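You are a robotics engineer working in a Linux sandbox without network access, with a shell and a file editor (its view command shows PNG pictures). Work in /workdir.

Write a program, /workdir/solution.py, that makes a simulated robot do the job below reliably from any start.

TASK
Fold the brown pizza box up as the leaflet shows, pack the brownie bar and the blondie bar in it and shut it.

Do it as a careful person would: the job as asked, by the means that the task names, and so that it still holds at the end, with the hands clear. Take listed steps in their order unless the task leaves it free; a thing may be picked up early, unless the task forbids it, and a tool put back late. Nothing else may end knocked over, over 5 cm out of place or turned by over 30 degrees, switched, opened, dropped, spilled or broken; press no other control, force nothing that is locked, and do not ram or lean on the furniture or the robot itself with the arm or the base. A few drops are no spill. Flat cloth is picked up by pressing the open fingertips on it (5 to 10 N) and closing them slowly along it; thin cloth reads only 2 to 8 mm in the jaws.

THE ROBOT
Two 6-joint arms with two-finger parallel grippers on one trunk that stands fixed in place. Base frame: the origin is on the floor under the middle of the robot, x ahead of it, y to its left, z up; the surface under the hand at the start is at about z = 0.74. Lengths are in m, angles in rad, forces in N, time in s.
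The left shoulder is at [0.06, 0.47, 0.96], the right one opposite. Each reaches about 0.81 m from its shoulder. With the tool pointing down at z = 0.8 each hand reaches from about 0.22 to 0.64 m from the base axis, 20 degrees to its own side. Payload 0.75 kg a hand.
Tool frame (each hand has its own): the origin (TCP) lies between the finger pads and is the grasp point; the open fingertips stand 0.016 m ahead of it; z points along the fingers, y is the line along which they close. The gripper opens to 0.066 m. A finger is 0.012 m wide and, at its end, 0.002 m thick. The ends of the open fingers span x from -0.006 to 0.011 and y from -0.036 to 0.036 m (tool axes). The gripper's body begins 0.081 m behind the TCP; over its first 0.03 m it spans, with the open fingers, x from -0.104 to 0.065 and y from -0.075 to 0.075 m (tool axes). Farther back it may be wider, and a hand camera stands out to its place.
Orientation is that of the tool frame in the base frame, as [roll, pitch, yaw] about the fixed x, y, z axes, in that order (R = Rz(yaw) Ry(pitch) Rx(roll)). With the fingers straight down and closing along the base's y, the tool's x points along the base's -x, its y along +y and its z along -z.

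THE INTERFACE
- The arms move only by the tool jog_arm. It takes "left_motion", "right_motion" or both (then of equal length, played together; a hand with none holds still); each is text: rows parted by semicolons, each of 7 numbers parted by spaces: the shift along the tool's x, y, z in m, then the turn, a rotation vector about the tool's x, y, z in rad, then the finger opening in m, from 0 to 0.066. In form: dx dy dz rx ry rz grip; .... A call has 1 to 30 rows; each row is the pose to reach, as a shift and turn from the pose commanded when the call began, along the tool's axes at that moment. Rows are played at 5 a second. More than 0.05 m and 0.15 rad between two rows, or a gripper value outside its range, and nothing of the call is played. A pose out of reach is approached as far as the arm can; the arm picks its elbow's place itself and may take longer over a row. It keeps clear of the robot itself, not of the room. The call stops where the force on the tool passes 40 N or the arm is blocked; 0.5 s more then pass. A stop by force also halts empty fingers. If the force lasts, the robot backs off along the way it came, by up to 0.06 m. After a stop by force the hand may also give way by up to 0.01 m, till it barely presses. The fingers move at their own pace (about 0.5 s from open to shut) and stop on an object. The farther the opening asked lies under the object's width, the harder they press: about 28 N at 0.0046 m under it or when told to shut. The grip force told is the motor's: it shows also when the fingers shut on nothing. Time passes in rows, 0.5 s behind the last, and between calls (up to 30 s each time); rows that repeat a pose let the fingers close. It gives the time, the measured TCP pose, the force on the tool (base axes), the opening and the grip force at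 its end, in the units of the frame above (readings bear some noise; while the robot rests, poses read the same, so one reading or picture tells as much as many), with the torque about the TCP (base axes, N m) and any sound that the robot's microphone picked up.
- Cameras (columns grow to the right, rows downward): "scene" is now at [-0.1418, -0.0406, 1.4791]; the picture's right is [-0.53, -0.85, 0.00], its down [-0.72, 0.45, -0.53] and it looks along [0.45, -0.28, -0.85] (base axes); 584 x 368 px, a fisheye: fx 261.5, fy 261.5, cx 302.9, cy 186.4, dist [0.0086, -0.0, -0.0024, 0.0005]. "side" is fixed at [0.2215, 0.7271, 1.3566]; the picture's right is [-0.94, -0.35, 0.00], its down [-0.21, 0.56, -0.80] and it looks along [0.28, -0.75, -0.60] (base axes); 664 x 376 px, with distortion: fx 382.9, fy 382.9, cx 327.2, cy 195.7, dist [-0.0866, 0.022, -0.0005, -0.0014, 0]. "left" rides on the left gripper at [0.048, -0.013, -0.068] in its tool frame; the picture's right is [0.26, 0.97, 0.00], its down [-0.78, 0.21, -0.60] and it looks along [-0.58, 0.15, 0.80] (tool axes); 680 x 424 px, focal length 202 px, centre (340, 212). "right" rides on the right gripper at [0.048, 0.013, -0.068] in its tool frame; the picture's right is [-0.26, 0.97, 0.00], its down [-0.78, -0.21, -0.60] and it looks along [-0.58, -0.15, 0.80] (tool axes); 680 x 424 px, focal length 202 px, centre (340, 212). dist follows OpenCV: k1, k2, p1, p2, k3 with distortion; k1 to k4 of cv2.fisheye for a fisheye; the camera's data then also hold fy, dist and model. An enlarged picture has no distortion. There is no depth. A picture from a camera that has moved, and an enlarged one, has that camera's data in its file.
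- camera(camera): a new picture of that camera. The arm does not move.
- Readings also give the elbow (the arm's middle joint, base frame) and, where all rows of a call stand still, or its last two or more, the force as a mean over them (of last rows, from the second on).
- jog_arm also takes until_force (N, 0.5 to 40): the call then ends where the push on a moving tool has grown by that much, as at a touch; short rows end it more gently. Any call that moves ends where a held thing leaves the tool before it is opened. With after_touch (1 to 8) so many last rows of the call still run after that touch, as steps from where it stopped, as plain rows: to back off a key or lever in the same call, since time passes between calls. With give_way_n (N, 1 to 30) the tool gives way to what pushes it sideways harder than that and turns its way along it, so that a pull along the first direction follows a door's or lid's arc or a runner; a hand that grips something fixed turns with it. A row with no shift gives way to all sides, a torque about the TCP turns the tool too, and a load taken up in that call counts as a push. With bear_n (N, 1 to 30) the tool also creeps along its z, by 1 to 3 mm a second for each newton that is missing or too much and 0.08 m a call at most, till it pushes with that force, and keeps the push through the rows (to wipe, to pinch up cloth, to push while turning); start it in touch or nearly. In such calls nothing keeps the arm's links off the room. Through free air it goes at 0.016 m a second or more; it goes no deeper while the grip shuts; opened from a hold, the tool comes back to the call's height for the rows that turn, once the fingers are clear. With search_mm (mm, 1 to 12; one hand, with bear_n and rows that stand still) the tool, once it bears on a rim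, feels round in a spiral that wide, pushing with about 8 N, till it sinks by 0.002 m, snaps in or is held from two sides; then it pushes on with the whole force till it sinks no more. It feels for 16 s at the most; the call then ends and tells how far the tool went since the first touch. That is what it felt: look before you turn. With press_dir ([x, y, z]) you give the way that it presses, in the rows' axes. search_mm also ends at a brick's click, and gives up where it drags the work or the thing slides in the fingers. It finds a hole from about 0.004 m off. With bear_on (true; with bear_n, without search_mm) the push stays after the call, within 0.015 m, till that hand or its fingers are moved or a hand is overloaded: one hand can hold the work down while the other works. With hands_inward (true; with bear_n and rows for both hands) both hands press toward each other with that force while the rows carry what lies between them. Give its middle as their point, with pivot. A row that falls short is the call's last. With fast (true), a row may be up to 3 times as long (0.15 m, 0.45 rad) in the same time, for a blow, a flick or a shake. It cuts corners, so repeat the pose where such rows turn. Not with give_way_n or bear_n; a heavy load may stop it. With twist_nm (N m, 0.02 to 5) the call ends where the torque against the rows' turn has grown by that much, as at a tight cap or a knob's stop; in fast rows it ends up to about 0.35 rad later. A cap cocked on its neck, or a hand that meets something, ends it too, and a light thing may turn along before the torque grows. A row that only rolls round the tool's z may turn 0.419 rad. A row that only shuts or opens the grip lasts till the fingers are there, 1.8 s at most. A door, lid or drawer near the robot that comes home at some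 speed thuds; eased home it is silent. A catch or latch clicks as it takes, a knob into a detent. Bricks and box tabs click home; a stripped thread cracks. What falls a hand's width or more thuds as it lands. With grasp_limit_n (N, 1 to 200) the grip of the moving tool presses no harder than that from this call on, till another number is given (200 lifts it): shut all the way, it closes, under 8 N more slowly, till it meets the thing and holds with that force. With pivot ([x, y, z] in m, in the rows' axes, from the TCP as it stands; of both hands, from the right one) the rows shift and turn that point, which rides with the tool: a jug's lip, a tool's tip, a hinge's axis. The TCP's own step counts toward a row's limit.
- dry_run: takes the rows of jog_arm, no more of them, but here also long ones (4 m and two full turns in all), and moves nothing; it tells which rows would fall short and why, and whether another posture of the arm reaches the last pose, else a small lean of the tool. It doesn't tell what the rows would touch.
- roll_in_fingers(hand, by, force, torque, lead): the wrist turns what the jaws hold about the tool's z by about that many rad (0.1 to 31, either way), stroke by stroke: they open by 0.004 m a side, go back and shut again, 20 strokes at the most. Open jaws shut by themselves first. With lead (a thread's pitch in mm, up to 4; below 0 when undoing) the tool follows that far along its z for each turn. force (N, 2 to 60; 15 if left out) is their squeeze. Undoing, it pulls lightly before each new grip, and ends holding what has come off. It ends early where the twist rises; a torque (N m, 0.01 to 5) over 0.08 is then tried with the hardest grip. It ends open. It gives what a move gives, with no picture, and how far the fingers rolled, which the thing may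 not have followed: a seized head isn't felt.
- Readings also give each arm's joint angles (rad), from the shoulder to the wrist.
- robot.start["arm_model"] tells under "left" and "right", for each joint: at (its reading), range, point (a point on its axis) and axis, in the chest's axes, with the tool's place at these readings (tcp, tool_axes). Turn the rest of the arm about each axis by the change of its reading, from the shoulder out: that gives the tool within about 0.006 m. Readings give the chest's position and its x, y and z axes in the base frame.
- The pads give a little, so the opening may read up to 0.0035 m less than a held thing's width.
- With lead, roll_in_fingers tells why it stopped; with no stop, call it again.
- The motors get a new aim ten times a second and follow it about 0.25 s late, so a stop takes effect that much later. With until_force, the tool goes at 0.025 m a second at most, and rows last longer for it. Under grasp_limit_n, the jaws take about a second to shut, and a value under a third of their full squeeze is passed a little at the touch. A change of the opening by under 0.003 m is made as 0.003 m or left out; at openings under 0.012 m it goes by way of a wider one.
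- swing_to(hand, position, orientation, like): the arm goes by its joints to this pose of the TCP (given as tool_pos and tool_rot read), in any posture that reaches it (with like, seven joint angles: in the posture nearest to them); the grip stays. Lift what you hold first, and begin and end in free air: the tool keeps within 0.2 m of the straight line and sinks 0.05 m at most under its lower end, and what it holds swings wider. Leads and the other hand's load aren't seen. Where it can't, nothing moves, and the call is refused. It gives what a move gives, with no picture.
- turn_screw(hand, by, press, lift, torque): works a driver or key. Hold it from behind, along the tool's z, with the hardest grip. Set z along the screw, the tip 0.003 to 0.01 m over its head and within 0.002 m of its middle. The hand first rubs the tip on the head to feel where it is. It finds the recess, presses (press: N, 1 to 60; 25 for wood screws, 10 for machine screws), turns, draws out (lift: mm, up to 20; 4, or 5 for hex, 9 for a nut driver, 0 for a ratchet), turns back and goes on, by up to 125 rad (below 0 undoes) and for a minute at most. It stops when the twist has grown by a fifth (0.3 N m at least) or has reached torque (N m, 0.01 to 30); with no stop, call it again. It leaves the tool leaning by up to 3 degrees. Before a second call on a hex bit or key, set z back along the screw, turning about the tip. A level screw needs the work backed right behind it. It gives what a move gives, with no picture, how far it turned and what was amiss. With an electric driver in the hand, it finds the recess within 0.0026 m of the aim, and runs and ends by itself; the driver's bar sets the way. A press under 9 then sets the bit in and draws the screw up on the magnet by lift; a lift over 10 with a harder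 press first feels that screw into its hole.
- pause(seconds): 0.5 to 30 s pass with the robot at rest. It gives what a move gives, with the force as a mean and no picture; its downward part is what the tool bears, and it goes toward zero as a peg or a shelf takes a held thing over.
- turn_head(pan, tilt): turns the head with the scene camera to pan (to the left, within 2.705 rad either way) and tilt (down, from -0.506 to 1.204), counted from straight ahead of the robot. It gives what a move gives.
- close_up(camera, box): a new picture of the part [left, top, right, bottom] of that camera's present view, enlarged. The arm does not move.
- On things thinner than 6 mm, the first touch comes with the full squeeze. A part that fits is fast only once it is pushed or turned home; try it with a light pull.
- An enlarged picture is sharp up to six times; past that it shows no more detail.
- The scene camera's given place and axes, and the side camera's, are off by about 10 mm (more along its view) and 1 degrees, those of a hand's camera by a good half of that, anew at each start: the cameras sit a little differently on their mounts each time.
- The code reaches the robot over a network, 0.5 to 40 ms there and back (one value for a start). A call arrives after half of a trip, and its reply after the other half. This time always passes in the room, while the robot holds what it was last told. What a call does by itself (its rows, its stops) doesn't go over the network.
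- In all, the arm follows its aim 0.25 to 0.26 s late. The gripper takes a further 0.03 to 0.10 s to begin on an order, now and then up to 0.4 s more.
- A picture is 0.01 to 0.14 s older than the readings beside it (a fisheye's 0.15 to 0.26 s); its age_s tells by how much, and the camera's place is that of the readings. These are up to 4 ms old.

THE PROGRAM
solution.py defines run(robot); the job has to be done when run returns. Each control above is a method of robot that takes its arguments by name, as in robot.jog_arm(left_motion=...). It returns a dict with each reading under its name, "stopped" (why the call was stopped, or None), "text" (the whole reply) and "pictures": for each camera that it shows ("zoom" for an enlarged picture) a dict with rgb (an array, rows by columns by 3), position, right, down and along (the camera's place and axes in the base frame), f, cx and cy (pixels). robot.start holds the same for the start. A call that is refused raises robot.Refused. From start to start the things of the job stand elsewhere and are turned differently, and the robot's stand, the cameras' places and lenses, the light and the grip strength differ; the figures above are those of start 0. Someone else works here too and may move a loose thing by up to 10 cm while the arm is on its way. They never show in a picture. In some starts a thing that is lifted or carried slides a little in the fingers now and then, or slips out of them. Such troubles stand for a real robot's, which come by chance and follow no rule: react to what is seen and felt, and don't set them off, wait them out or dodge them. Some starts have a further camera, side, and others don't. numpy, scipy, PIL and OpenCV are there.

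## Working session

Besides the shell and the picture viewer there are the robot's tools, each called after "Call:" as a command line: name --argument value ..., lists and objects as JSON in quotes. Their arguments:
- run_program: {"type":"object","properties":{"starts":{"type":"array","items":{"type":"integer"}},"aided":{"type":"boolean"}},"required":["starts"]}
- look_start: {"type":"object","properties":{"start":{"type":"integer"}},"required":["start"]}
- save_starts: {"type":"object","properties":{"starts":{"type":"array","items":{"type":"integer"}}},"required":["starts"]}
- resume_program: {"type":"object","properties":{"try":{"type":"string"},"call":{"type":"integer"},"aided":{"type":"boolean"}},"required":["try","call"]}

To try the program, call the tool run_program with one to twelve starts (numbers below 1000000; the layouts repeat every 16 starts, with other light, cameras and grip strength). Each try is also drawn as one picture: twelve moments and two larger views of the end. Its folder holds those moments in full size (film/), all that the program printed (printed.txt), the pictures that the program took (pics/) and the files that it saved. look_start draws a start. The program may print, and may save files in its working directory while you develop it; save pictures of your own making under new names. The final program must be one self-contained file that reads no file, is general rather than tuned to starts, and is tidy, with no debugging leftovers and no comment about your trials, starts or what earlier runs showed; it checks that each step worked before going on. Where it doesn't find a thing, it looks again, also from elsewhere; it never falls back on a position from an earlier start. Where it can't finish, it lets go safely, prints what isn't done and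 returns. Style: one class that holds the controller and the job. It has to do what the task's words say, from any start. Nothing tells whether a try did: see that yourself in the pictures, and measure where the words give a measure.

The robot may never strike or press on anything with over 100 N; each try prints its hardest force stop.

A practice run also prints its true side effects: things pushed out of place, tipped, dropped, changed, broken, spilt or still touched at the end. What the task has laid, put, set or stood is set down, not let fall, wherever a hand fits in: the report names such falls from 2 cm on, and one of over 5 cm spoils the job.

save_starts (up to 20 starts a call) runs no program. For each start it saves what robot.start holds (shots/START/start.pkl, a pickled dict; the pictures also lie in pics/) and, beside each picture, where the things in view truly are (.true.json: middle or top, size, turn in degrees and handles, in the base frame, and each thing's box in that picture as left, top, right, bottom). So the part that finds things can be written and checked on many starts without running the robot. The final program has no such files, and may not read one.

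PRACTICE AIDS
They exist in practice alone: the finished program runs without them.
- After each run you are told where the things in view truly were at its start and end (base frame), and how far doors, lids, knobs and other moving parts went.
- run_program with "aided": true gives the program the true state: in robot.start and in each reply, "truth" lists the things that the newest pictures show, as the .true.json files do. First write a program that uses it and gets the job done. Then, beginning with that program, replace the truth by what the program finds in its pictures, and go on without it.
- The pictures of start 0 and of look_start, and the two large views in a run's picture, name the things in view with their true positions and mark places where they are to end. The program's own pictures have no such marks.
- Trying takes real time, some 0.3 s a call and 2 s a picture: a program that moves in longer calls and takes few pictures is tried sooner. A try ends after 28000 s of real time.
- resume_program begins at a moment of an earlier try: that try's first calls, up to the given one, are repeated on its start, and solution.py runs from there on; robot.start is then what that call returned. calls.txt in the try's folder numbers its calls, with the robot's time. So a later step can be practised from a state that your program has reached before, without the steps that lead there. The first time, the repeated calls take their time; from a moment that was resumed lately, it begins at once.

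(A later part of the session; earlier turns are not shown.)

Call:
run_program --starts '[100,101,102,103,104,105,106,107,108,109,110,111]' --aided true

```text
start 100: the program ran to its end; ended at 827 s after 385 calls; force stops 0; side effects: none; picture: runs/076_start100/film.png
truly, at the start (base frame, m): brown pizza box middle [0.343, -0.025, 0.741], turned -17.0 degrees; brownie bar middle [0.293, -0.313, 0.75], turned 20.0 degrees; brown pizza box inside top [0.343, -0.024, 0.742], turned -17.0 degrees; blondie bar middle [0.483, -0.318, 0.75], turned -19.0 degrees; brown pizza box left side middle [0.231, 0.009, 0.741], turned to 0.0 degrees (shut 90.0, open 0.0); brown pizza box front wall middle [0.308, -0.14, 0.741], turned to -0.0 degrees (shut 90.0, open 0.0); brown pizza box left front ear middle [0.196, -0.107, 0.741], turned to -0.0 degrees (shut 90.0, open 0.0); brown pizza box back wall middle [0.378, 0.091, 0.741], turned to -0.0 degrees (shut 90.0, open 0.0); brown pizza box left back ear middle [0.266, 0.124, 0.741], turned to 0.0 degrees (shut 90.0, open 0.0); brown pizza box wall top middle [0.3, -0.168, 0.741], turned to -0.0 degrees (shut 90.0, open 0.0); brown pizza box right side middle [0.455, -0.059, 0.741], turned to 0.0 degrees (shut 90.0, open 0.0); brown pizza box inner wall middle [0.291, -0.194, 0.741], turned to -0.0 degrees (shut 90.0, open 0.0); brown pizza box right front ear middle [0.419, -0.175, 0.741], turned to -0.0 degrees (shut 90.0, open 0.0); brown pizza box right back ear middle [0.489, 0.056, 0.741], turned to 0.0 degrees (shut 90.0, open 0.0); brown pizza box lid middle [0.412, 0.203, 0.741], turned to 0.0 degrees (shut 90.0, open 0.0); brown pizza box left lid wing middle [0.309, 0.238, 0.741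], turned to 0.0 degrees (shut 90.0, open 0.0)
truly, at the end (base frame, m): brown pizza box middle [0.407, -0.044, 0.741], turned 11.0 degrees; brownie bar middle [0.401, -0.001, 0.752], turned 11.0 degrees; brown pizza box inside top [0.406, -0.043, 0.742], turned 11.0 degrees; brown pizza box left front ear middle [0.363, -0.146, 0.767], turned to 89.6 degrees (shut 90.0, open 0.0); brown pizza box wall top middle [0.424, -0.135, 0.793], turned to 86.5 degrees (shut 90.0, open 0.0); brown pizza box front wall middle [0.425, -0.137, 0.767], turned to 89.5 degrees (shut 90.0, open 0.0); brown pizza box inner wall middle [0.424, -0.132, 0.768], turned to 92.7 degrees (shut 90.0, open 0.0); brown pizza box lid flap middle [0.423, -0.129, 0.766], turned to 89.0 degrees (shut 90.0, open 0.0); brown pizza box right front ear middle [0.485, -0.122, 0.767], turned to 89.6 degrees (shut 90.0, open 0.0); brown pizza box left lid wing middle [0.321, -0.06, 0.769], turned to 91.6 degrees (shut 90.0, open 0.0); brown pizza box left side middle [0.317, -0.061, 0.767], turned to 89.3 degrees (shut 90.0, open 0.0); brown pizza box lid middle [0.406, -0.041, 0.79], turned to 91.3 degrees (shut 90.0, open 0.0); brown pizza box back wall middle [0.388, 0.049, 0.767], turned to 90.3 degrees (shut 90.0, open 0.0); brown pizza box left back ear middle [0.326, 0.035, 0.767], turned to 89.8 degrees (shut 90.0, open 0.0); brown pizza box right back ear middle [0.451, 0.059, 0.767], turned to 89.8 degrees (shut 90.0, open 0.0); brown pizza box right lid wing middle [0.492, -0.027, 0.769], turned to 91.6 degrees (shut 90.0, open 0.0)
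truly, parts that move: brown pizza box left side turns from 90 (shut) to 0 (open) degrees: 0 at the start, 0 to 142.9 on the way, 89.3 at the end; brown pizza box front wall turns from 90 (shut) to 0 (open) degrees: -0 at the start, -0.3 to 90.5 on the way, 89.5 at the end; brown pizza box left front ear turns from 90 (shut) to 0 (open) degrees: -0 at the start, -10.4 to 134.8 on the way, 89.6 at the end; brown pizza box back wall turns from 90 (shut) to 0 (open) degrees: -0 at the start, -0.1 to 90.5 on the way, 90.3 at the end; brown pizza box left back ear turns from 90 (shut) to 0 (open) degrees: 0 at the start, -10.4 to 148.9 on the way, 89.8 at the end; brown pizza box wall top turns from 90 (shut) to 0 (open) degrees: -0 at the start, -0.3 to 88.8 on the way, 86.5 at the end; brown pizza box right side turns from 90 (shut) to 0 (open) degrees: 0 at the start, 0 to 144.5 on the way, 89.3 at the end; brown pizza box inner wall turns from 90 (shut) to 0 (open) degrees: -0 at the start, -0.4 to 134.8 on the way, 92.7 at the end
0 setbacks

start 101: the program ran to its end; ended at 824 s after 386 calls; force stops 0; side effects: none; picture: runs/076_start101/film.png
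truly, at the start (base frame, m): brown pizza box middle [0.396, -0.021, 0.741], turned -16.0 degrees; brownie bar middle [0.284, -0.301, 0.75], turned 9.0 degrees; brown pizza box inside top [0.397, -0.02, 0.742], turned -16.0 degrees; blondie bar middle [0.453, -0.312, 0.75], turned 29.0 degrees; brown pizza box left side middle [0.284, 0.011, 0.741], turned to 0.0 degrees (shut 90.0, open 0.0); brown pizza box left front ear middle [0.251, -0.106, 0.741], turned to -0.0 degrees (shut 90.0, open 0.0); brown pizza box left back ear middle [0.317, 0.127, 0.741], turned to 0.0 degrees (shut 90.0, open 0.0); brown pizza box front wall middle [0.363, -0.137, 0.741], turned to -0.0 degrees (shut 90.0, open 0.0); brown pizza box wall top middle [0.355, -0.164, 0.741], turned to -0.0 degrees (shut 90.0, open 0.0); brown pizza box back wall middle [0.429, 0.095, 0.741], turned to -0.0 degrees (shut 90.0, open 0.0); brown pizza box inner wall middle [0.348, -0.191, 0.741], turned to -0.0 degrees (shut 90.0, open 0.0); brown pizza box right side middle [0.509, -0.053, 0.741], turned to 0.0 degrees (shut 90.0, open 0.0); brown pizza box right front ear middle [0.475, -0.17, 0.741], turned to -0.0 degrees (shut 90.0, open 0.0); brown pizza box left lid wing middle [0.358, 0.241, 0.741], turned to 0.0 degrees (shut 90.0, open 0.0); brown pizza box right back ear middle [0.541, 0.063, 0.741], turned to 0.0 degrees (shut 90.0, open 0.0); brown pizza box lid middle [0.461, 0.208, 0.741], turned to 0.0 degrees (shut 90.0, open 0.0)
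truly, at the end (base frame, m): brown pizza box middle [0.413, -0.045, 0.741], turned 11.0 degrees; brownie bar middle [0.406, -0.005, 0.752], turned -169.0 degrees; brown pizza box inside top [0.413, -0.044, 0.742], turned 11.0 degrees; blondie bar middle [0.422, -0.076, 0.752], turned 11.0 degrees; brown pizza box left front ear middle [0.369, -0.147, 0.767], turned to 89.6 degrees (shut 90.0, open 0.0); brown pizza box wall top middle [0.43, -0.136, 0.793], turned to 86.9 degrees (shut 90.0, open 0.0); brown pizza box front wall middle [0.431, -0.138, 0.767], turned to 89.5 degrees (shut 90.0, open 0.0); brown pizza box inner wall middle [0.43, -0.133, 0.768], turned to 92.3 degrees (shut 90.0, open 0.0); brown pizza box lid flap middle [0.429, -0.131, 0.767], turned to 89.3 degrees (shut 90.0, open 0.0); brown pizza box right front ear middle [0.491, -0.124, 0.767], turned to 89.6 degrees (shut 90.0, open 0.0); brown pizza box left lid wing middle [0.327, -0.061, 0.77], turned to 91.4 degrees (shut 90.0, open 0.0); brown pizza box left side middle [0.323, -0.062, 0.767], turned to 89.4 degrees (shut 90.0, open 0.0); brown pizza box lid middle [0.412, -0.042, 0.791], turned to 91.0 degrees (shut 90.0, open 0.0); brown pizza box back wall middle [0.395, 0.048, 0.767], turned to 90.2 degrees (shut 90.0, open 0.0); brown pizza box left back ear middle [0.333, 0.034, 0.767], turned to 89.7 degrees (shut 90.0, open 0.0); brown pizza box right back ear middle [0.458, 0.058, 0.767], turned to 89.7 degrees (shut 90.0, open 0.0)
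truly, parts that move: brown pizza box left side turns from 90 (shut) to 0 (open) degrees: 0 at the start, 0 to 142.4 on the way, 89.4 at the end; brown pizza box left front ear turns from 90 (shut) to 0 (open) degrees: -0 at the start, -9.5 to 134.7 on the way, 89.6 at the end; brown pizza box left back ear turns from 90 (shut) to 0 (open) degrees: 0 at the start, -9.5 to 149.1 on the way, 89.7 at the end; brown pizza box front wall turns from 90 (shut) to 0 (open) degrees: -0 at the start, -0.1 to 90.5 on the way, 89.5 at the end; brown pizza box wall top turns from 90 (shut) to 0 (open) degrees: -0 at the start, -0 to 90 on the way, 86.9 at the end; brown pizza box back wall turns from 90 (shut) to 0 (open) degrees: -0 at the start, -0.6 to 90.5 on the way, 90.2 at the end; brown pizza box inner wall turns from 90 (shut) to 0 (open) degrees: -0 at the start, -0 to 131.8 on the way, 92.3 at the end; brown pizza box right side turns from 90 (shut) to 0 (open) degrees: 0 at the start, 0 to 142.3 on the way, 89.2 at the end
0 setbacks

start 102: the program ran to its end; ended at 910 s after 429 calls; force stops 1, the hardest at 40 N; side effects: none; picture: runs/076_start102/film.png
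truly, at the start (base frame, m): brown pizza box middle [0.323, 0.017, 0.741], turned -20.0 degrees; brownie bar middle [0.306, -0.319, 0.75], turned 12.0 degrees; brown pizza box inside top [0.324, 0.019, 0.742], turned -20.0 degrees; blondie bar middle [0.463, -0.345, 0.75], turned 21.0 degrees; brown pizza box right front ear middle [0.39, -0.137, 0.741], turned to -0.0 degrees (shut 90.0, open 0.0); brown pizza box right side middle [0.433, -0.023, 0.741], turned to 0.0 degrees (shut 90.0, open 0.0); brown pizza box back wall middle [0.365, 0.131, 0.741], turned to -0.0 degrees (shut 90.0, open 0.0); brown pizza box inner wall middle [0.262, -0.149, 0.741], turned to -0.0 degrees (shut 90.0, open 0.0); brown pizza box right back ear middle [0.474, 0.089, 0.741], turned to 0.0 degrees (shut 90.0, open 0.0); brown pizza box left side middle [0.213, 0.058, 0.741], turned to 0.0 degrees (shut 90.0, open 0.0); brown pizza box front wall middle [0.281, -0.096, 0.741], turned to -0.0 degrees (shut 90.0, open 0.0); brown pizza box wall top middle [0.271, -0.122, 0.741], turned to -0.0 degrees (shut 90.0, open 0.0); brown pizza box left back ear middle [0.255, 0.171, 0.741], turned to 0.0 degrees (shut 90.0, open 0.0); brown pizza box left front ear middle [0.172, -0.056, 0.741], turned to -0.0 degrees (shut 90.0, open 0.0); brown pizza box lid middle [0.406, 0.24, 0.741], turned to 0.0 degrees (shut 90.0, open 0.0); brown pizza box right lid wing middle [0.509, 0.206, 0.741], turned to 0.0 degrees (shut 90.0, open 0.0)
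truly, at the end (base frame, m): brown pizza box middle [0.398, -0.057, 0.741], turned 10.0 degrees; brownie bar middle [0.393, -0.017, 0.752], turned 10.0 degrees; brown pizza box inside top [0.397, -0.056, 0.742], turned 10.0 degrees; blondie bar middle [0.405, -0.089, 0.752], turned 10.0 degrees; brown pizza box wall top middle [0.413, -0.149, 0.793], turned to 87.0 degrees (shut 90.0, open 0.0); brown pizza box left front ear middle [0.352, -0.159, 0.767], turned to 89.6 degrees (shut 90.0, open 0.0); brown pizza box front wall middle [0.414, -0.151, 0.767], turned to 89.5 degrees (shut 90.0, open 0.0); brown pizza box inner wall middle [0.413, -0.146, 0.768], turned to 92.2 degrees (shut 90.0, open 0.0); brown pizza box lid flap middle [0.412, -0.143, 0.766], turned to 87.3 degrees (shut 90.0, open 0.0); brown pizza box right front ear middle [0.475, -0.138, 0.767], turned to 89.6 degrees (shut 90.0, open 0.0); brown pizza box left lid wing middle [0.312, -0.071, 0.769], turned to 91.4 degrees (shut 90.0, open 0.0); brown pizza box left side middle [0.308, -0.073, 0.767], turned to 89.6 degrees (shut 90.0, open 0.0); brown pizza box lid middle [0.397, -0.053, 0.79], turned to 92.7 degrees (shut 90.0, open 0.0); brown pizza box back wall middle [0.381, 0.036, 0.767], turned to 88.9 degrees (shut 90.0, open 0.0); brown pizza box left back ear middle [0.319, 0.023, 0.767], turned to 89.5 degrees (shut 90.0, open 0.0); brown pizza box right back ear middle [0.444, 0.045, 0.767], turned to 89.5 degrees (shut 90.0, open 0.0)
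truly, parts that move: brown pizza box right front ear turns from 90 (shut) to 0 (open) degrees: -0 at the start, -11 to 135.2 on the way, 89.6 at the end; brown pizza box right side turns from 90 (shut) to 0 (open) degrees: 0 at the start, 0 to 143.1 on the way, 89.3 at the end; brown pizza box back wall turns from 90 (shut) to 0 (open) degrees: -0 at the start, -1 to 90.5 on the way, 88.9 at the end; brown pizza box inner wall turns from 90 (shut) to 0 (open) degrees: -0 at the start, -0 to 126.2 on the way, 92.2 at the end; brown pizza box right back ear turns from 90 (shut) to 0 (open) degrees: 0 at the start, -11 to 149.8 on the way, 89.5 at the end; brown pizza box left side turns from 90 (shut) to 0 (open) degrees: 0 at the start, 0 to 143.1 on the way, 89.6 at the end; brown pizza box front wall turns from 90 (shut) to 0 (open) degrees: -0 at the start, -0.2 to 90.5 on the way, 89.5 at the end; brown pizza box wall top turns from 90 (shut) to 0 (open) degrees: -0 at the start, -0 to 89.7 on the way, 87 at the end
1 setbacks

start 103: the program ran to its end; ended at 831 s after 392 calls; force stops 0; side effects: none; picture: runs/076_start103/film.png
truly, at the start (base frame, m): brown pizza box middle [0.388, 0.051, 0.741], turned 32.0 degrees; brownie bar middle [0.291, -0.314, 0.75], turned 18.0 degrees; brown pizza box inside top [0.388, 0.052, 0.742], turned 32.0 degrees; blondie bar middle [0.513, -0.29, 0.75], turned 16.0 degrees; brown pizza box left side middle [0.29, -0.012, 0.741], turned to 0.0 degrees (shut 90.0, open 0.0); brown pizza box front wall middle [0.453, -0.051, 0.741], turned to -0.0 degrees (shut 90.0, open 0.0); brown pizza box left front ear middle [0.355, -0.114, 0.741], turned to -0.0 degrees (shut 90.0, open 0.0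); brown pizza box wall top middle [0.468, -0.075, 0.741], turned to -0.0 degrees (shut 90.0, open 0.0); brown pizza box back wall middle [0.324, 0.153, 0.741], turned to -0.0 degrees (shut 90.0, open 0.0); brown pizza box left back ear middle [0.225, 0.09, 0.741], turned to 0.0 degrees (shut 90.0, open 0.0); brown pizza box inner wall middle [0.483, -0.098, 0.741], turned to -0.0 degrees (shut 90.0, open 0.0); brown pizza box right side middle [0.487, 0.114, 0.741], turned to 0.0 degrees (shut 90.0, open 0.0); brown pizza box right front ear middle [0.552, 0.011, 0.741], turned to -0.0 degrees (shut 90.0, open 0.0); brown pizza box right back ear middle [0.422, 0.215, 0.741], turned to 0.0 degrees (shut 90.0, open 0.0); brown pizza box lid middle [0.261, 0.252, 0.741], turned to 0.0 degrees (shut 90.0, open 0.0); brown pizza box left lid wing middle [0.167, 0.197, 0.741], turned to 0.0 degrees (shut 90.0, open 0.0)
truly, at the end (base frame, m): brown pizza box middle [0.408, -0.044, 0.741], turned 9.0 degrees; brownie bar middle [0.406, 0.0, 0.752], turned 9.0 degrees; brown pizza box inside top [0.408, -0.043, 0.742], turned 9.0 degrees; blondie bar middle [0.414, -0.073, 0.752], turned 9.0 degrees; brown pizza box left front ear middle [0.362, -0.146, 0.767], turned to 89.6 degrees (shut 90.0, open 0.0); brown pizza box wall top middle [0.423, -0.136, 0.793], turned to 86.7 degrees (shut 90.0, open 0.0); brown pizza box front wall middle [0.424, -0.138, 0.767], turned to 89.5 degrees (shut 90.0, open 0.0); brown pizza box inner wall middle [0.423, -0.133, 0.768], turned to 92.5 degrees (shut 90.0, open 0.0); brown pizza box lid flap middle [0.422, -0.131, 0.767], turned to 89.2 degrees (shut 90.0, open 0.0); brown pizza box right front ear middle [0.484, -0.126,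 0.767], turned to 89.6 degrees (shut 90.0, open 0.0); brown pizza box left lid wing middle [0.322, -0.059, 0.77], turned to 91.1 degrees (shut 90.0, open 0.0); brown pizza box left side middle [0.318, -0.059, 0.767], turned to 89.3 degrees (shut 90.0, open 0.0); brown pizza box lid middle [0.408, -0.041, 0.791], turned to 91.1 degrees (shut 90.0, open 0.0); brown pizza box back wall middle [0.393, 0.049, 0.767], turned to 90.3 degrees (shut 90.0, open 0.0); brown pizza box left back ear middle [0.331, 0.036, 0.767], turned to 89.8 degrees (shut 90.0, open 0.0); brown pizza box right back ear middle [0.456, 0.057, 0.767], turned to 89.8 degrees (shut 90.0, open 0.0)
truly, parts that move: brown pizza box left side turns from 90 (shut) to 0 (open) degrees: 0 at the start, 0 to 143.1 on the way, 89.3 at the end; brown pizza box front wall turns from 90 (shut) to 0 (open) degrees: -0 at the start, -0.2 to 94.2 on the way, 89.5 at the end; brown pizza box left front ear turns from 90 (shut) to 0 (open) degrees: -0 at the start, -11.1 to 134.4 on the way, 89.6 at the end; brown pizza box wall top turns from 90 (shut) to 0 (open) degrees: -0 at the start, -0 to 90.9 on the way, 86.7 at the end; brown pizza box back wall turns from 90 (shut) to 0 (open) degrees: -0 at the start, -0.5 to 90.5 on the way, 90.3 at the end; brown pizza box left back ear turns from 90 (shut) to 0 (open) degrees: 0 at the start, -11 to 148.8 on the way, 89.8 at the end; brown pizza box inner wall turns from 90 (shut) to 0 (open) degrees: -0 at the start, -0.1 to 130.6 on the way, 92.5 at the end; brown pizza box right side turns from 90 (shut) to 0 (open) degrees: 0 at the start, 0 to 142.5 on the way, 89.3 at the end
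0 setbacks

start 104: the program ran to its end; ended at 814 s after 384 calls; force stops 0; side effects: none; picture: runs/076_start104/film.png
truly, at the start (base frame, m): brown pizza box middle [0.431, 0.024, 0.741], turned 6.0 degrees; brownie bar middle [0.35, -0.322, 0.75], turned 3.0 degrees; brown pizza box inside top [0.431, 0.025, 0.742], turned 6.0 degrees; blondie bar middle [0.568, -0.339, 0.75], turned 27.0 degrees; brown pizza box left side middle [0.314, 0.012, 0.741], turned to 0.0 degrees (shut 90.0, open 0.0); brown pizza box left back ear middle [0.303, 0.132, 0.741], turned to 0.0 degrees (shut 90.0, open 0.0); brown pizza box left front ear middle [0.327, -0.109, 0.741], turned to -0.0 degrees (shut 90.0, open 0.0); brown pizza box back wall middle [0.419, 0.144, 0.741], turned to -0.0 degrees (shut 90.0, open 0.0); brown pizza box inner wall middle [0.448, -0.153, 0.741], turned to -0.0 degrees (shut 90.0, open 0.0); brown pizza box front wall middle [0.443, -0.096, 0.741], turned to -0.0 degrees (shut 90.0, open 0.0); brown pizza box wall top middle [0.445, -0.125, 0.741], turned to -0.0 degrees (shut 90.0, open 0.0); brown pizza box left lid wing middle [0.3, 0.254, 0.741], turned to 0.0 degrees (shut 90.0, open 0.0); brown pizza box right side middle [0.548, 0.035, 0.741], turned to 0.0 degrees (shut 90.0, open 0.0); brown pizza box lid middle [0.408, 0.26, 0.741], turned to 0.0 degrees (shut 90.0, open 0.0); brown pizza box right back ear middle [0.536, 0.154, 0.741], turned to 0.0 degrees (shut 90.0, open 0.0); brown pizza box right front ear middle [0.559, -0.086, 0.741], turned to -0.0 degrees (shut 90.0, open 0.0)
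truly, at the end (base frame, m): brown pizza box middle [0.412, -0.05, 0.741], turned 10.0 degrees; brownie bar middle [0.413, -0.009, 0.752], turned 10.0 degrees; brown pizza box inside top [0.412, -0.049, 0.742], turned 10.0 degrees; blondie bar middle [0.421, -0.079, 0.752], turned 10.0 degrees; brown pizza box left front ear middle [0.366, -0.152, 0.767], turned to 89.6 degrees (shut 90.0, open 0.0); brown pizza box wall top middle [0.428, -0.141, 0.793], turned to 88.1 degrees (shut 90.0, open 0.0); brown pizza box front wall middle [0.428, -0.143, 0.767], turned to 89.5 degrees (shut 90.0, open 0.0); brown pizza box inner wall middle [0.427, -0.138, 0.768], turned to 91.1 degrees (shut 90.0, open 0.0); brown pizza box lid flap middle [0.427, -0.136, 0.767], turned to 88.9 degrees (shut 90.0, open 0.0); brown pizza box right front ear middle [0.489, -0.131, 0.767], turned to 89.6 degrees (shut 90.0, open 0.0); brown pizza box left lid wing middle [0.326, -0.065, 0.77], turned to 91.1 degrees (shut 90.0, open 0.0); brown pizza box left side middle [0.322, -0.065, 0.767], turned to 89.3 degrees (shut 90.0, open 0.0); brown pizza box lid middle [0.411, -0.047, 0.791], turned to 91.4 degrees (shut 90.0, open 0.0); brown pizza box back wall middle [0.396, 0.043, 0.767], turned to 90.0 degrees (shut 90.0, open 0.0); brown pizza box left back ear middle [0.334, 0.03, 0.767], turned to 89.6 degrees (shut 90.0, open 0.0); brown pizza box right back ear middle [0.459, 0.052, 0.767], turned to 89.6 degrees (shut 90.0, open 0.0)
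truly, parts that move: brown pizza box left side turns from 90 (shut) to 0 (open) degrees: 0 at the start, 0 to 142.2 on the way, 89.3 at the end; brown pizza box left back ear turns from 90 (shut) to 0 (open) degrees: 0 at the start, -8.5 to 149.4 on the way, 89.6 at the end; brown pizza box left front ear turns from 90 (shut) to 0 (open) degrees: -0 at the start, -8.6 to 134.7 on the way, 89.6 at the end; brown pizza box back wall turns from 90 (shut) to 0 (open) degrees: -0 at the start, -0.3 to 90.5 on the way, 90 at the end; brown pizza box inner wall turns from 90 (shut) to 0 (open) degrees: -0 at the start, -0 to 134.1 on the way, 91.1 at the end; brown pizza box front wall turns from 90 (shut) to 0 (open) degrees: -0 at the start, -0.2 to 90.5 on the way, 89.5 at the end; brown pizza box wall top turns from 90 (shut) to 0 (open) degrees: -0 at the start, -0 to 89.7 on the way, 88.1 at the end; brown pizza box left lid wing turns from 90 (shut) to 0 (open) degrees: 0 at the start, 0 to 152.7 on the way, 91.1 at the end
0 setbacks

start 105: the program ran to its end; ended at 899 s after 433 calls; force stops 0; side effects: none; picture: runs/076_start105/film.png
truly, at the start (base frame, m): brown pizza box middle [0.344, 0.151, 0.741], turned 25.0 degrees; brownie bar middle [0.497, -0.1, 0.75], turned 44.0 degrees; brown pizza box inside top [0.343, 0.152, 0.742], turned 25.0 degrees; blondie bar middle [0.635, 0.196, 0.75], turned 5.0 degrees; brown pizza box left front ear middle [0.29, -0.009, 0.741], turned to -0.0 degrees (shut 90.0, open 0.0); brown pizza box inner wall middle [0.419, -0.009, 0.741], turned to -0.0 degrees (shut 90.0, open 0.0); brown pizza box wall top middle [0.407, 0.016, 0.741], turned to -0.0 degrees (shut 90.0, open 0.0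); brown pizza box front wall middle [0.395, 0.042, 0.741], turned to -0.0 degrees (shut 90.0, open 0.0); brown pizza box back wall middle [0.292, 0.26, 0.741], turned to -0.0 degrees (shut 90.0, open 0.0); brown pizza box right side middle [0.45, 0.201, 0.741], turned to 0.0 degrees (shut 90.0, open 0.0); brown pizza box right back ear middle [0.398, 0.309, 0.741], turned to 0.0 degrees (shut 90.0, open 0.0); brown pizza box left side middle [0.238, 0.101, 0.741], turned to 0.0 degrees (shut 90.0, open 0.0); brown pizza box right front ear middle [0.501, 0.091, 0.741], turned to -0.0 degrees (shut 90.0, open 0.0); brown pizza box left back ear middle [0.187, 0.21, 0.741], turned to 0.0 degrees (shut 90.0, open 0.0); brown pizza box lid middle [0.243, 0.366, 0.741], turned to 0.0 degrees (shut 90.0, open 0.0); brown pizza box right lid wing middle [0.339, 0.416, 0.741], turned to 0.0 degrees (shut 90.0, open 0.0)
truly, at the end (base frame, m): brown pizza box middle [0.411, -0.038, 0.741], turned 9.0 degrees; brownie bar middle [0.422, -0.066, 0.752], turned 10.0 degrees; brown pizza box inside top [0.411, -0.037, 0.742], turned 9.0 degrees; blondie bar middle [0.412, 0.001, 0.752], turned 9.0 degrees; brown pizza box left front ear middle [0.365, -0.139, 0.767], turned to 89.6 degrees (shut 90.0, open 0.0); brown pizza box wall top middle [0.427, -0.129, 0.793], turned to 87.7 degrees (shut 90.0, open 0.0); leaflet middle [0.412, 0.591, 0.873], turned -46.0 degrees; brown pizza box front wall middle [0.427, -0.131, 0.767], turned to 89.5 degrees (shut 90.0, open 0.0); brown pizza box inner wall middle [0.426, -0.126, 0.768], turned to 91.5 degrees (shut 90.0, open 0.0); brown pizza box lid flap middle [0.426, -0.124, 0.769], turned to 89.5 degrees (shut 90.0, open 0.0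); brown pizza box right front ear middle [0.488, -0.119, 0.767], turned to 89.6 degrees (shut 90.0, open 0.0); brown pizza box left lid wing middle [0.326, -0.052, 0.771], turned to 91.6 degrees (shut 90.0, open 0.0); brown pizza box left side middle [0.321, -0.053, 0.767], turned to 89.2 degrees (shut 90.0, open 0.0); brown pizza box back wall middle [0.396, 0.056, 0.767], turned to 89.9 degrees (shut 90.0, open 0.0); brown pizza box lid middle [0.411, -0.034, 0.792], turned to 90.8 degrees (shut 90.0, open 0.0); brown pizza box left back ear middle [0.333, 0.043, 0.767], turned to 89.6 degrees (shut 90.0, open 0.0)
truly, parts that move: brown pizza box left front ear turns from 90 (shut) to 0 (open) degrees: -0 at the start, -10.1 to 134.6 on the way, 89.6 at the end; brown pizza box inner wall turns from 90 (shut) to 0 (open) degrees: -0 at the start, -0 to 129.6 on the way, 91.5 at the end; brown pizza box wall top turns from 90 (shut) to 0 (open) degrees: -0 at the start, -0.7 to 89.9 on the way, 87.7 at the end; brown pizza box front wall turns from 90 (shut) to 0 (open) degrees: -0 at the start, -0.1 to 91.1 on the way, 89.5 at the end; brown pizza box back wall turns from 90 (shut) to 0 (open) degrees: -0 at the start, -0.4 to 90.5 on the way, 89.9 at the end; brown pizza box right side turns from 90 (shut) to 0 (open) degrees: 0 at the start, 0 to 141.8 on the way, 89.4 at the end; brown pizza box right back ear turns from 90 (shut) to 0 (open) degrees: 0 at the start, -8.3 to 152.4 on the way, 89.6 at the end; brown pizza box left side turns from 90 (shut) to 0 (open) degrees: 0 at the start, 0 to 142.8 on the way, 89.2 at the end
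0 setbacks

start 106: the program ran to its end; ended at 825 s after 385 calls; force stops 0; side effects: none; picture: runs/076_start106/film.png
truly, at the start (base frame, m): brown pizza box middle [0.317, -0.01, 0.741], turned 7.0 degrees; brownie bar middle [0.31, -0.298, 0.75], turned 15.0 degrees; brown pizza box inside top [0.317, -0.009, 0.742], turned 7.0 degrees; blondie bar middle [0.525, -0.291, 0.75], turned -6.0 degrees; brown pizza box inner wall middle [0.339, -0.186, 0.741], turned to -0.0 degrees (shut 90.0, open 0.0); brown pizza box left side middle [0.201, -0.024, 0.741], turned to 0.0 degrees (shut 90.0, open 0.0); brown pizza box back wall middle [0.303, 0.11, 0.741], turned to -0.0 degrees (shut 90.0, open 0.0); brown pizza box left back ear middle [0.187, 0.095, 0.741], turned to 0.0 degrees (shut 90.0, open 0.0); brown pizza box wall top middle [0.335, -0.158, 0.741], turned to -0.0 degrees (shut 90.0, open 0.0); brown pizza box front wall middle [0.332, -0.13, 0.741], turned to -0.0 degrees (shut 90.0, open 0.0); brown pizza box right side middle [0.433, 0.004, 0.741], turned to 0.0 degrees (shut 90.0, open 0.0); brown pizza box left front ear middle [0.216, -0.145, 0.741], turned to -0.0 degrees (shut 90.0, open 0.0); brown pizza box right back ear middle [0.419, 0.123, 0.741], turned to 0.0 degrees (shut 90.0, open 0.0); brown pizza box right front ear middle [0.448, -0.116, 0.741], turned to -0.0 degrees (shut 90.0, open 0.0); brown pizza box lid middle [0.289, 0.226, 0.741], turned to 0.0 degrees (shut 90.0, open 0.0); brown pizza box left lid wing middle [0.18, 0.217, 0.741], turned to 0.0 degrees (shut 90.0, open 0.0)
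truly, at the end (base frame, m): brown pizza box middle [0.407, -0.038, 0.741], turned 9.0 degrees; brownie bar middle [0.408, 0.005, 0.752], turned 9.0 degrees; brown pizza box inside top [0.407, -0.037, 0.742], turned 9.0 degrees; blondie bar middle [0.413, -0.068, 0.752], turned 11.0 degrees; brown pizza box wall top middle [0.422, -0.129, 0.793], turned to 86.3 degrees (shut 90.0, open 0.0); brown pizza box left front ear middle [0.361, -0.139, 0.767], turned to 89.6 degrees (shut 90.0, open 0.0); brown pizza box front wall middle [0.422, -0.132, 0.767], turned to 89.5 degrees (shut 90.0, open 0.0); brown pizza box inner wall middle [0.422, -0.126, 0.768], turned to 92.9 degrees (shut 90.0, open 0.0); brown pizza box lid flap middle [0.421, -0.124, 0.768], turned to 89.7 degrees (shut 90.0, open 0.0); brown pizza box right front ear middle [0.483, -0.119, 0.767], turned to 89.6 degrees (shut 90.0, open 0.0); brown pizza box left lid wing middle [0.321, -0.052, 0.771], turned to 91.1 degrees (shut 90.0, open 0.0); brown pizza box left side middle [0.317, -0.053, 0.767], turned to 89.4 degrees (shut 90.0, open 0.0); brown pizza box back wall middle [0.392, 0.055, 0.767], turned to 90.3 degrees (shut 90.0, open 0.0); brown pizza box lid middle [0.407, -0.035, 0.791], turned to 90.6 degrees (shut 90.0, open 0.0); brown pizza box left back ear middle [0.33, 0.043, 0.767], turned to 89.8 degrees (shut 90.0, open 0.0); brown pizza box right back ear middle [0.455, 0.063, 0.767], turned to 89.8 degrees (shut 90.0, open 0.0)
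truly, parts that move: brown pizza box inner wall turns from 90 (shut) to 0 (open) degrees: -0 at the start, -0 to 131.1 on the way, 92.9 at the end; brown pizza box left side turns from 90 (shut) to 0 (open) degrees: 0 at the start, 0 to 141.7 on the way, 89.4 at the end; brown pizza box back wall turns from 90 (shut) to 0 (open) degrees: -0 at the start, -0.4 to 90.5 on the way, 90.3 at the end; brown pizza box left back ear turns from 90 (shut) to 0 (open) degrees: 0 at the start, -8.2 to 149.1 on the way, 89.8 at the end; brown pizza box wall top turns from 90 (shut) to 0 (open) degrees: -0 at the start, -0 to 89.8 on the way, 86.3 at the end; brown pizza box front wall turns from 90 (shut) to 0 (open) degrees: -0 at the start, -0.2 to 90.5 on the way, 89.5 at the end; brown pizza box right side turns from 90 (shut) to 0 (open) degrees: 0 at the start, 0 to 143.3 on the way, 89.2 at the end; brown pizza box left front ear turns from 90 (shut) to 0 (open) degrees: -0 at the start, -8.3 to 134.2 on the way, 89.6 at the end
0 setbacks

start 107: the program ran to its end; ended at 823 s after 395 calls; force stops 0; side effects: none; picture: runs/076_start107/film.png
truly, at the start (base frame, m): brown pizza box middle [0.37, 0.022, 0.741], turned -6.0 degrees; brownie bar middle [0.351, -0.347, 0.75], turned -5.0 degrees; brown pizza box inside top [0.37, 0.023, 0.742], turned -6.0 degrees; blondie bar middle [0.547, -0.322, 0.75], turned 31.0 degrees; brown pizza box front wall middle [0.357, -0.098, 0.741], turned to -0.0 degrees (shut 90.0, open 0.0); brown pizza box left side middle [0.253, 0.035, 0.741], turned to 0.0 degrees (shut 90.0, open 0.0); brown pizza box wall top middle [0.354, -0.126, 0.741], turned to -0.0 degrees (shut 90.0, open 0.0);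 brown pizza box left front ear middle [0.241, -0.086, 0.741], turned to -0.0 degrees (shut 90.0, open 0.0); brown pizza box right side middle [0.486, 0.009, 0.741], turned to 0.0 degrees (shut 90.0, open 0.0); brown pizza box inner wall middle [0.351, -0.154, 0.741], turned to -0.0 degrees (shut 90.0, open 0.0); brown pizza box back wall middle [0.383, 0.142, 0.741], turned to -0.0 degrees (shut 90.0, open 0.0); brown pizza box right front ear middle [0.473, -0.111, 0.741], turned to -0.0 degrees (shut 90.0, open 0.0); brown pizza box left back ear middle [0.267, 0.154, 0.741], turned to 0.0 degrees (shut 90.0, open 0.0); brown pizza box right back ear middle [0.499, 0.129, 0.741], turned to 0.0 degrees (shut 90.0, open 0.0); brown pizza box lid middle [0.395, 0.258, 0.741], turned to 0.0 degrees (shut 90.0, open 0.0); brown pizza box left lid wing middle [0.288, 0.274, 0.741], turned to 0.0 degrees (shut 90.0, open 0.0)
truly, at the end (base frame, m): brown pizza box middle [0.407, -0.037, 0.741], turned 10.0 degrees; brownie bar middle [0.405, 0.005, 0.752], turned 9.0 degrees; brown pizza box inside top [0.406, -0.036, 0.742], turned 10.0 degrees; blondie bar middle [0.418, -0.065, 0.752], turned 9.0 degrees; brown pizza box left front ear middle [0.361, -0.139, 0.767], turned to 89.6 degrees (shut 90.0, open 0.0); brown pizza box wall top middle [0.422, -0.129, 0.793], turned to 88.3 degrees (shut 90.0, open 0.0); brown pizza box front wall middle [0.422, -0.131, 0.767], turned to 89.5 degrees (shut 90.0, open 0.0); brown pizza box inner wall middle [0.422, -0.126, 0.768], turned to 90.9 degrees (shut 90.0, open 0.0); brown pizza box lid flap middle [0.421, -0.123, 0.769], turned to 89.8 degrees (shut 90.0, open 0.0); brown pizza box right front ear middle [0.483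, -0.118, 0.767], turned to 89.6 degrees (shut 90.0, open 0.0); brown pizza box left lid wing middle [0.321, -0.052, 0.771], turned to 90.8 degrees (shut 90.0, open 0.0); brown pizza box left side middle [0.317, -0.053, 0.767], turned to 89.2 degrees (shut 90.0, open 0.0); brown pizza box lid middle [0.406, -0.034, 0.792], turned to 90.5 degrees (shut 90.0, open 0.0); brown pizza box back wall middle [0.391, 0.056, 0.767], turned to 90.3 degrees (shut 90.0, open 0.0); brown pizza box left back ear middle [0.328, 0.043, 0.767], turned to 89.8 degrees (shut 90.0, open 0.0); brown pizza box right back ear middle [0.454, 0.064, 0.767], turned to 89.8 degrees (shut 90.0, open 0.0)
truly, parts that move: brown pizza box front wall turns from 90 (shut) to 0 (open) degrees: -0 at the start, -0.2 to 90.5 on the way, 89.5 at the end; brown pizza box left side turns from 90 (shut) to 0 (open) degrees: 0 at the start, 0 to 144 on the way, 89.2 at the end; brown pizza box wall top turns from 90 (shut) to 0 (open) degrees: -0 at the start, -0 to 90.6 on the way, 88.3 at the end; brown pizza box left front ear turns from 90 (shut) to 0 (open) degrees: -0 at the start, -11.5 to 134 on the way, 89.6 at the end; brown pizza box right side turns from 90 (shut) to 0 (open) degrees: 0 at the start, 0 to 144.2 on the way, 89.2 at the end; brown pizza box inner wall turns from 90 (shut) to 0 (open) degrees: -0 at the start, -0 to 132.1 on the way, 90.9 at the end; brown pizza box back wall turns from 90 (shut) to 0 (open) degrees: -0 at the start, -1 to 90.5 on the way, 90.3 at the end; brown pizza box right front ear turns from 90 (shut) to 0 (open) degrees: -0 at the start, -13.3 to 137.5 on the way, 89.6 at the end
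0 setbacks

start 108: the program ran to its end; ended at 843 s after 403 calls; force stops 0; side effects: none; picture: runs/076_start108/film.png
truly, at the start (base frame, m): brown pizza box middle [0.38, 0.007, 0.741], turned 20.0 degrees; brownie bar middle [0.341, -0.297, 0.75], turned 18.0 degrees; brown pizza box inside top [0.379, 0.008, 0.742], turned 20.0 degrees; blondie bar middle [0.564, -0.325, 0.75], turned -41.0 degrees; brown pizza box inner wall middle [0.439, -0.16, 0.741], turned to -0.0 degrees (shut 90.0, open 0.0); brown pizza box wall top middle [0.43, -0.134, 0.741], turned to -0.0 degrees (shut 90.0, open 0.0); brown pizza box left front ear middle [0.311, -0.147, 0.741], turned to -0.0 degrees (shut 90.0, open 0.0); brown pizza box left side middle [0.269, -0.033, 0.741], turned to 0.0 degrees (shut 90.0, open 0.0); brown pizza box left back ear middle [0.229, 0.08, 0.741], turned to 0.0 degrees (shut 90.0, open 0.0); brown pizza box front wall middle [0.42, -0.107, 0.741], turned to -0.0 degrees (shut 90.0, open 0.0); brown pizza box back wall middle [0.339, 0.12, 0.741], turned to -0.0 degrees (shut 90.0, open 0.0); brown pizza box left lid wing middle [0.196, 0.198, 0.741], turned to 0.0 degrees (shut 90.0, open 0.0); brown pizza box lid middle [0.3, 0.23, 0.741], turned to 0.0 degrees (shut 90.0, open 0.0); brown pizza box right side middle [0.49, 0.046, 0.741], turned to 0.0 degrees (shut 90.0, open 0.0); brown pizza box right back ear middle [0.449, 0.159, 0.741], turned to 0.0 degrees (shut 90.0, open 0.0); brown pizza box right front ear middle [0.53, -0.068, 0.741], turned to -0.0 degrees (shut 90.0, open 0.0)
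truly, at the end (base frame, m): brown pizza box middle [0.413, -0.043, 0.741], turned 9.0 degrees; brownie bar middle [0.416, 0.001, 0.752], turned 9.0 degrees; brown pizza box inside top [0.413, -0.041, 0.742], turned 9.0 degrees; blondie bar middle [0.422, -0.073, 0.752], turned 10.0 degrees; brown pizza box left front ear middle [0.367, -0.144, 0.767], turned to 89.6 degrees (shut 90.0, open 0.0); brown pizza box wall top middle [0.428, -0.134, 0.793], turned to 88.0 degrees (shut 90.0, open 0.0); brown pizza box front wall middle [0.429, -0.136, 0.767], turned to 89.5 degrees (shut 90.0, open 0.0); brown pizza box inner wall middle [0.428, -0.131, 0.768], turned to 91.2 degrees (shut 90.0, open 0.0); brown pizza box lid flap middle [0.427, -0.128, 0.768], turned to 86.7 degrees (shut 90.0, open 0.0); brown pizza box right front ear middle [0.49, -0.124, 0.767], turned to 89.6 degrees (shut 90.0, open 0.0); brown pizza box left lid wing middle [0.327, -0.055, 0.771], turned to 91.1 degrees (shut 90.0, open 0.0); brown pizza box left side middle [0.323, -0.057, 0.767], turned to 89.5 degrees (shut 90.0, open 0.0); brown pizza box lid middle [0.412, -0.037, 0.792], turned to 93.1 degrees (shut 90.0, open 0.0); brown pizza box back wall middle [0.398, 0.052, 0.767], turned to 87.7 degrees (shut 90.0, open 0.0); brown pizza box left back ear middle [0.336, 0.038, 0.767], turned to 89.5 degrees (shut 90.0, open 0.0); brown pizza box right back ear middle [0.461, 0.059, 0.767], turned to 89.5 degrees (shut 90.0, open 0.0)
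truly, parts that move: brown pizza box inner wall turns from 90 (shut) to 0 (open) degrees: -0 at the start, -0 to 129.8 on the way, 91.2 at the end; brown pizza box wall top turns from 90 (shut) to 0 (open) degrees: -0 at the start, -0 to 90.2 on the way, 88 at the end; brown pizza box left front ear turns from 90 (shut) to 0 (open) degrees: -0 at the start, -11.3 to 134.4 on the way, 89.6 at the end; brown pizza box left side turns from 90 (shut) to 0 (open) degrees: 0 at the start, 0 to 143.1 on the way, 89.5 at the end; brown pizza box left back ear turns from 90 (shut) to 0 (open) degrees: 0 at the start, -11.3 to 149.3 on the way, 89.5 at the end; brown pizza box front wall turns from 90 (shut) to 0 (open) degrees: -0 at the start, -0.2 to 90.5 on the way, 89.5 at the end; brown pizza box back wall turns from 90 (shut) to 0 (open) degrees: -0 at the start, -0.5 to 90.5 on the way, 87.7 at the end; brown pizza box left lid wing turns from 90 (shut) to 0 (open) degrees: 0 at the start, 0 to 152.7 on the way, 91.1 at the end
0 setbacks

start 109: the program ran to its end; ended at 817 s after 385 calls; force stops 0; side effects: none; picture: runs/076_start109/film.png
truly, at the start (base frame, m): brown pizza box middle [0.4, 0.031, 0.741], turned -12.0 degrees; brownie bar middle [0.351, -0.344, 0.75], turned -17.0 degrees; brown pizza box inside top [0.401, 0.032, 0.742], turned -12.0 degrees; blondie bar middle [0.551, -0.327, 0.75], turned -21.0 degrees; brown pizza box left side middle [0.286, 0.056, 0.741], turned to 0.0 degrees (shut 90.0, open 0.0); brown pizza box front wall middle [0.375, -0.087, 0.741], turned to -0.0 degrees (shut 90.0, open 0.0); brown pizza box left front ear middle [0.261, -0.063, 0.741], turned to -0.0 degrees (shut 90.0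, open 0.0); brown pizza box wall top middle [0.369, -0.115, 0.741], turned to -0.0 degrees (shut 90.0, open 0.0); brown pizza box back wall middle [0.426, 0.149, 0.741], turned to -0.0 degrees (shut 90.0, open 0.0); brown pizza box right side middle [0.515, 0.006, 0.741], turned to 0.0 degrees (shut 90.0, open 0.0); brown pizza box left back ear middle [0.312, 0.173, 0.741], turned to 0.0 degrees (shut 90.0, open 0.0); brown pizza box inner wall middle [0.363, -0.142, 0.741], turned to -0.0 degrees (shut 90.0, open 0.0); brown pizza box right front ear middle [0.489, -0.112, 0.741], turned to -0.0 degrees (shut 90.0, open 0.0); brown pizza box right back ear middle [0.54, 0.123, 0.741], turned to 0.0 degrees (shut 90.0, open 0.0); brown pizza box lid middle [0.451, 0.263, 0.741], turned to 0.0 degrees (shut 90.0, open 0.0); brown pizza box left lid wing middle [0.346, 0.29, 0.741], turned to 0.0 degrees (shut 90.0, open 0.0)
truly, at the end (base frame, m): brown pizza box middle [0.416, -0.046, 0.741], turned 10.0 degrees; brownie bar middle [0.411, -0.007, 0.752], turned 10.0 degrees; brown pizza box inside top [0.416, -0.045, 0.742], turned 10.0 degrees; blondie bar middle [0.424, -0.073, 0.752], turned 10.0 degrees; brown pizza box left front ear middle [0.371, -0.148, 0.767], turned to 89.6 degrees (shut 90.0, open 0.0); brown pizza box wall top middle [0.432, -0.137, 0.793], turned to 87.5 degrees (shut 90.0, open 0.0); brown pizza box front wall middle [0.433, -0.139, 0.767], turned to 89.5 degrees (shut 90.0, open 0.0); brown pizza box inner wall middle [0.432, -0.134, 0.768], turned to 91.7 degrees (shut 90.0, open 0.0); brown pizza box lid flap middle [0.431, -0.131, 0.767], turned to 86.6 degrees (shut 90.0, open 0.0); brown pizza box left lid wing middle [0.33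, -0.06, 0.77], turned to 90.5 degrees (shut 90.0, open 0.0); brown pizza box left side middle [0.326, -0.062, 0.767], turned to 89.4 degrees (shut 90.0, open 0.0); brown pizza box lid middle [0.415, -0.041, 0.791], turned to 93.3 degrees (shut 90.0, open 0.0); brown pizza box back wall middle [0.399, 0.048, 0.767], turned to 87.8 degrees (shut 90.0, open 0.0); brown pizza box left back ear middle [0.337, 0.034, 0.767], turned to 89.5 degrees (shut 90.0, open 0.0); brown pizza box right back ear middle [0.462, 0.056, 0.767], turned to 89.5 degrees (shut 90.0, open 0.0); brown pizza box right lid wing middle [0.501, -0.029, 0.77], turned to 91.6 degrees (shut 90.0, open 0.0)
truly, parts that move: brown pizza box left side turns from 90 (shut) to 0 (open) degrees: 0 at the start, 0 to 142.7 on the way, 89.4 at the end; brown pizza box front wall turns from 90 (shut) to 0 (open) degrees: -0 at the start, -0.1 to 90.5 on the way, 89.5 at the end; brown pizza box left front ear turns from 90 (shut) to 0 (open) degrees: -0 at the start, -10.3 to 134.6 on the way, 89.6 at the end; brown pizza box wall top turns from 90 (shut) to 0 (open) degrees: -0 at the start, -0 to 90.7 on the way, 87.5 at the end; brown pizza box back wall turns from 90 (shut) to 0 (open) degrees: -0 at the start, -0.3 to 90.5 on the way, 87.8 at the end; brown pizza box right side turns from 90 (shut) to 0 (open) degrees: 0 at the start, 0 to 144.5 on the way, 89.6 at the end; brown pizza box left back ear turns from 90 (shut) to 0 (open) degrees: 0 at the start, -10.3 to 148.6 on the way, 89.5 at the end; brown pizza box inner wall turns from 90 (shut) to 0 (open) degrees: -0 at the start, -0.1 to 127.3 on the way, 91.7 at the end
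0 setbacks

start 110: the program ran to its end; ended at 1103 s after 548 calls; force stops 0; side effects: none; picture: runs/076_start110/film.png
truly, at the start (base frame, m): brown pizza box middle [0.31, 0.174, 0.741], turned 39.0 degrees; brownie bar middle [0.471, -0.059, 0.75], turned 56.0 degrees; brown pizza box inside top [0.31, 0.175, 0.742], turned 39.0 degrees; blondie bar middle [0.6, 0.16, 0.75], turned 66.0 degrees; brown pizza box right back ear middle [0.325, 0.341, 0.741], turned to 0.0 degrees (shut 90.0, open 0.0); brown pizza box right side middle [0.401, 0.248, 0.741], turned to 0.0 degrees (shut 90.0, open 0.0); leaflet middle [0.569, 0.463, 0.873], turned -43.0 degrees; brown pizza box back wall middle [0.234, 0.267, 0.741], turned to -0.0 degrees (shut 90.0, open 0.0); brown pizza box right lid wing middle [0.241, 0.429, 0.741], turned to 0.0 degrees (shut 90.0, open 0.0); brown pizza box lid middle [0.16, 0.358, 0.741], turned to 0.0 degrees (shut 90.0, open 0.0); brown pizza box right front ear middle [0.478, 0.154, 0.741], turned to -0.0 degrees (shut 90.0, open 0.0); brown pizza box front wall middle [0.387, 0.08, 0.741], turned to -0.0 degrees (shut 90.0, open 0.0); brown pizza box left back ear middle [0.144, 0.193, 0.741], turned to 0.0 degrees (shut 90.0, open 0.0); brown pizza box left side middle [0.22, 0.1, 0.741], turned to 0.0 degrees (shut 90.0, open 0.0); brown pizza box wall top middle [0.405, 0.058, 0.741], turned to -0.0 degrees (shut 90.0, open 0.0); brown pizza box inner wall middle [0.423, 0.037, 0.741], turned to -0.0 degrees (shut 90.0, open 0.0)
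truly, at the end (base frame, m): brown pizza box middle [0.405, -0.036, 0.741], turned 9.0 degrees; brownie bar middle [0.418, -0.062, 0.752], turned 9.0 degrees; brown pizza box inside top [0.405, -0.034, 0.742], turned 9.0 degrees; blondie bar middle [0.408, 0.005, 0.752], turned 10.0 degrees; brown pizza box left front ear middle [0.359, -0.137, 0.767], turned to 89.6 degrees (shut 90.0, open 0.0); brown pizza box wall top middle [0.42, -0.127, 0.793], turned to 86.2 degrees (shut 90.0, open 0.0); leaflet middle [0.569, 0.463, 0.873], turned -43.0 degrees; brown pizza box front wall middle [0.421, -0.129, 0.767], turned to 89.5 degrees (shut 90.0, open 0.0); brown pizza box inner wall middle [0.42, -0.124, 0.768], turned to 93.0 degrees (shut 90.0, open 0.0); brown pizza box lid flap middle [0.419, -0.122, 0.769], turned to 89.5 degrees (shut 90.0, open 0.0); brown pizza box right front ear middle [0.481, -0.117, 0.767], turned to 89.6 degrees (shut 90.0, open 0.0); brown pizza box back wall middle [0.39, 0.058, 0.767], turned to 89.9 degrees (shut 90.0, open 0.0); brown pizza box left lid wing middle [0.32, -0.05, 0.771], turned to 92.0 degrees (shut 90.0, open 0.0); brown pizza box left back ear middle [0.328, 0.045, 0.767], turned to 89.6 degrees (shut 90.0, open 0.0); brown pizza box left side middle [0.315, -0.05, 0.767], turned to 89.2 degrees (shut 90.0, open 0.0); brown pizza box right back ear middle [0.453, 0.066, 0.767], turned to 89.8 degrees (shut 90.0, open 0.0)
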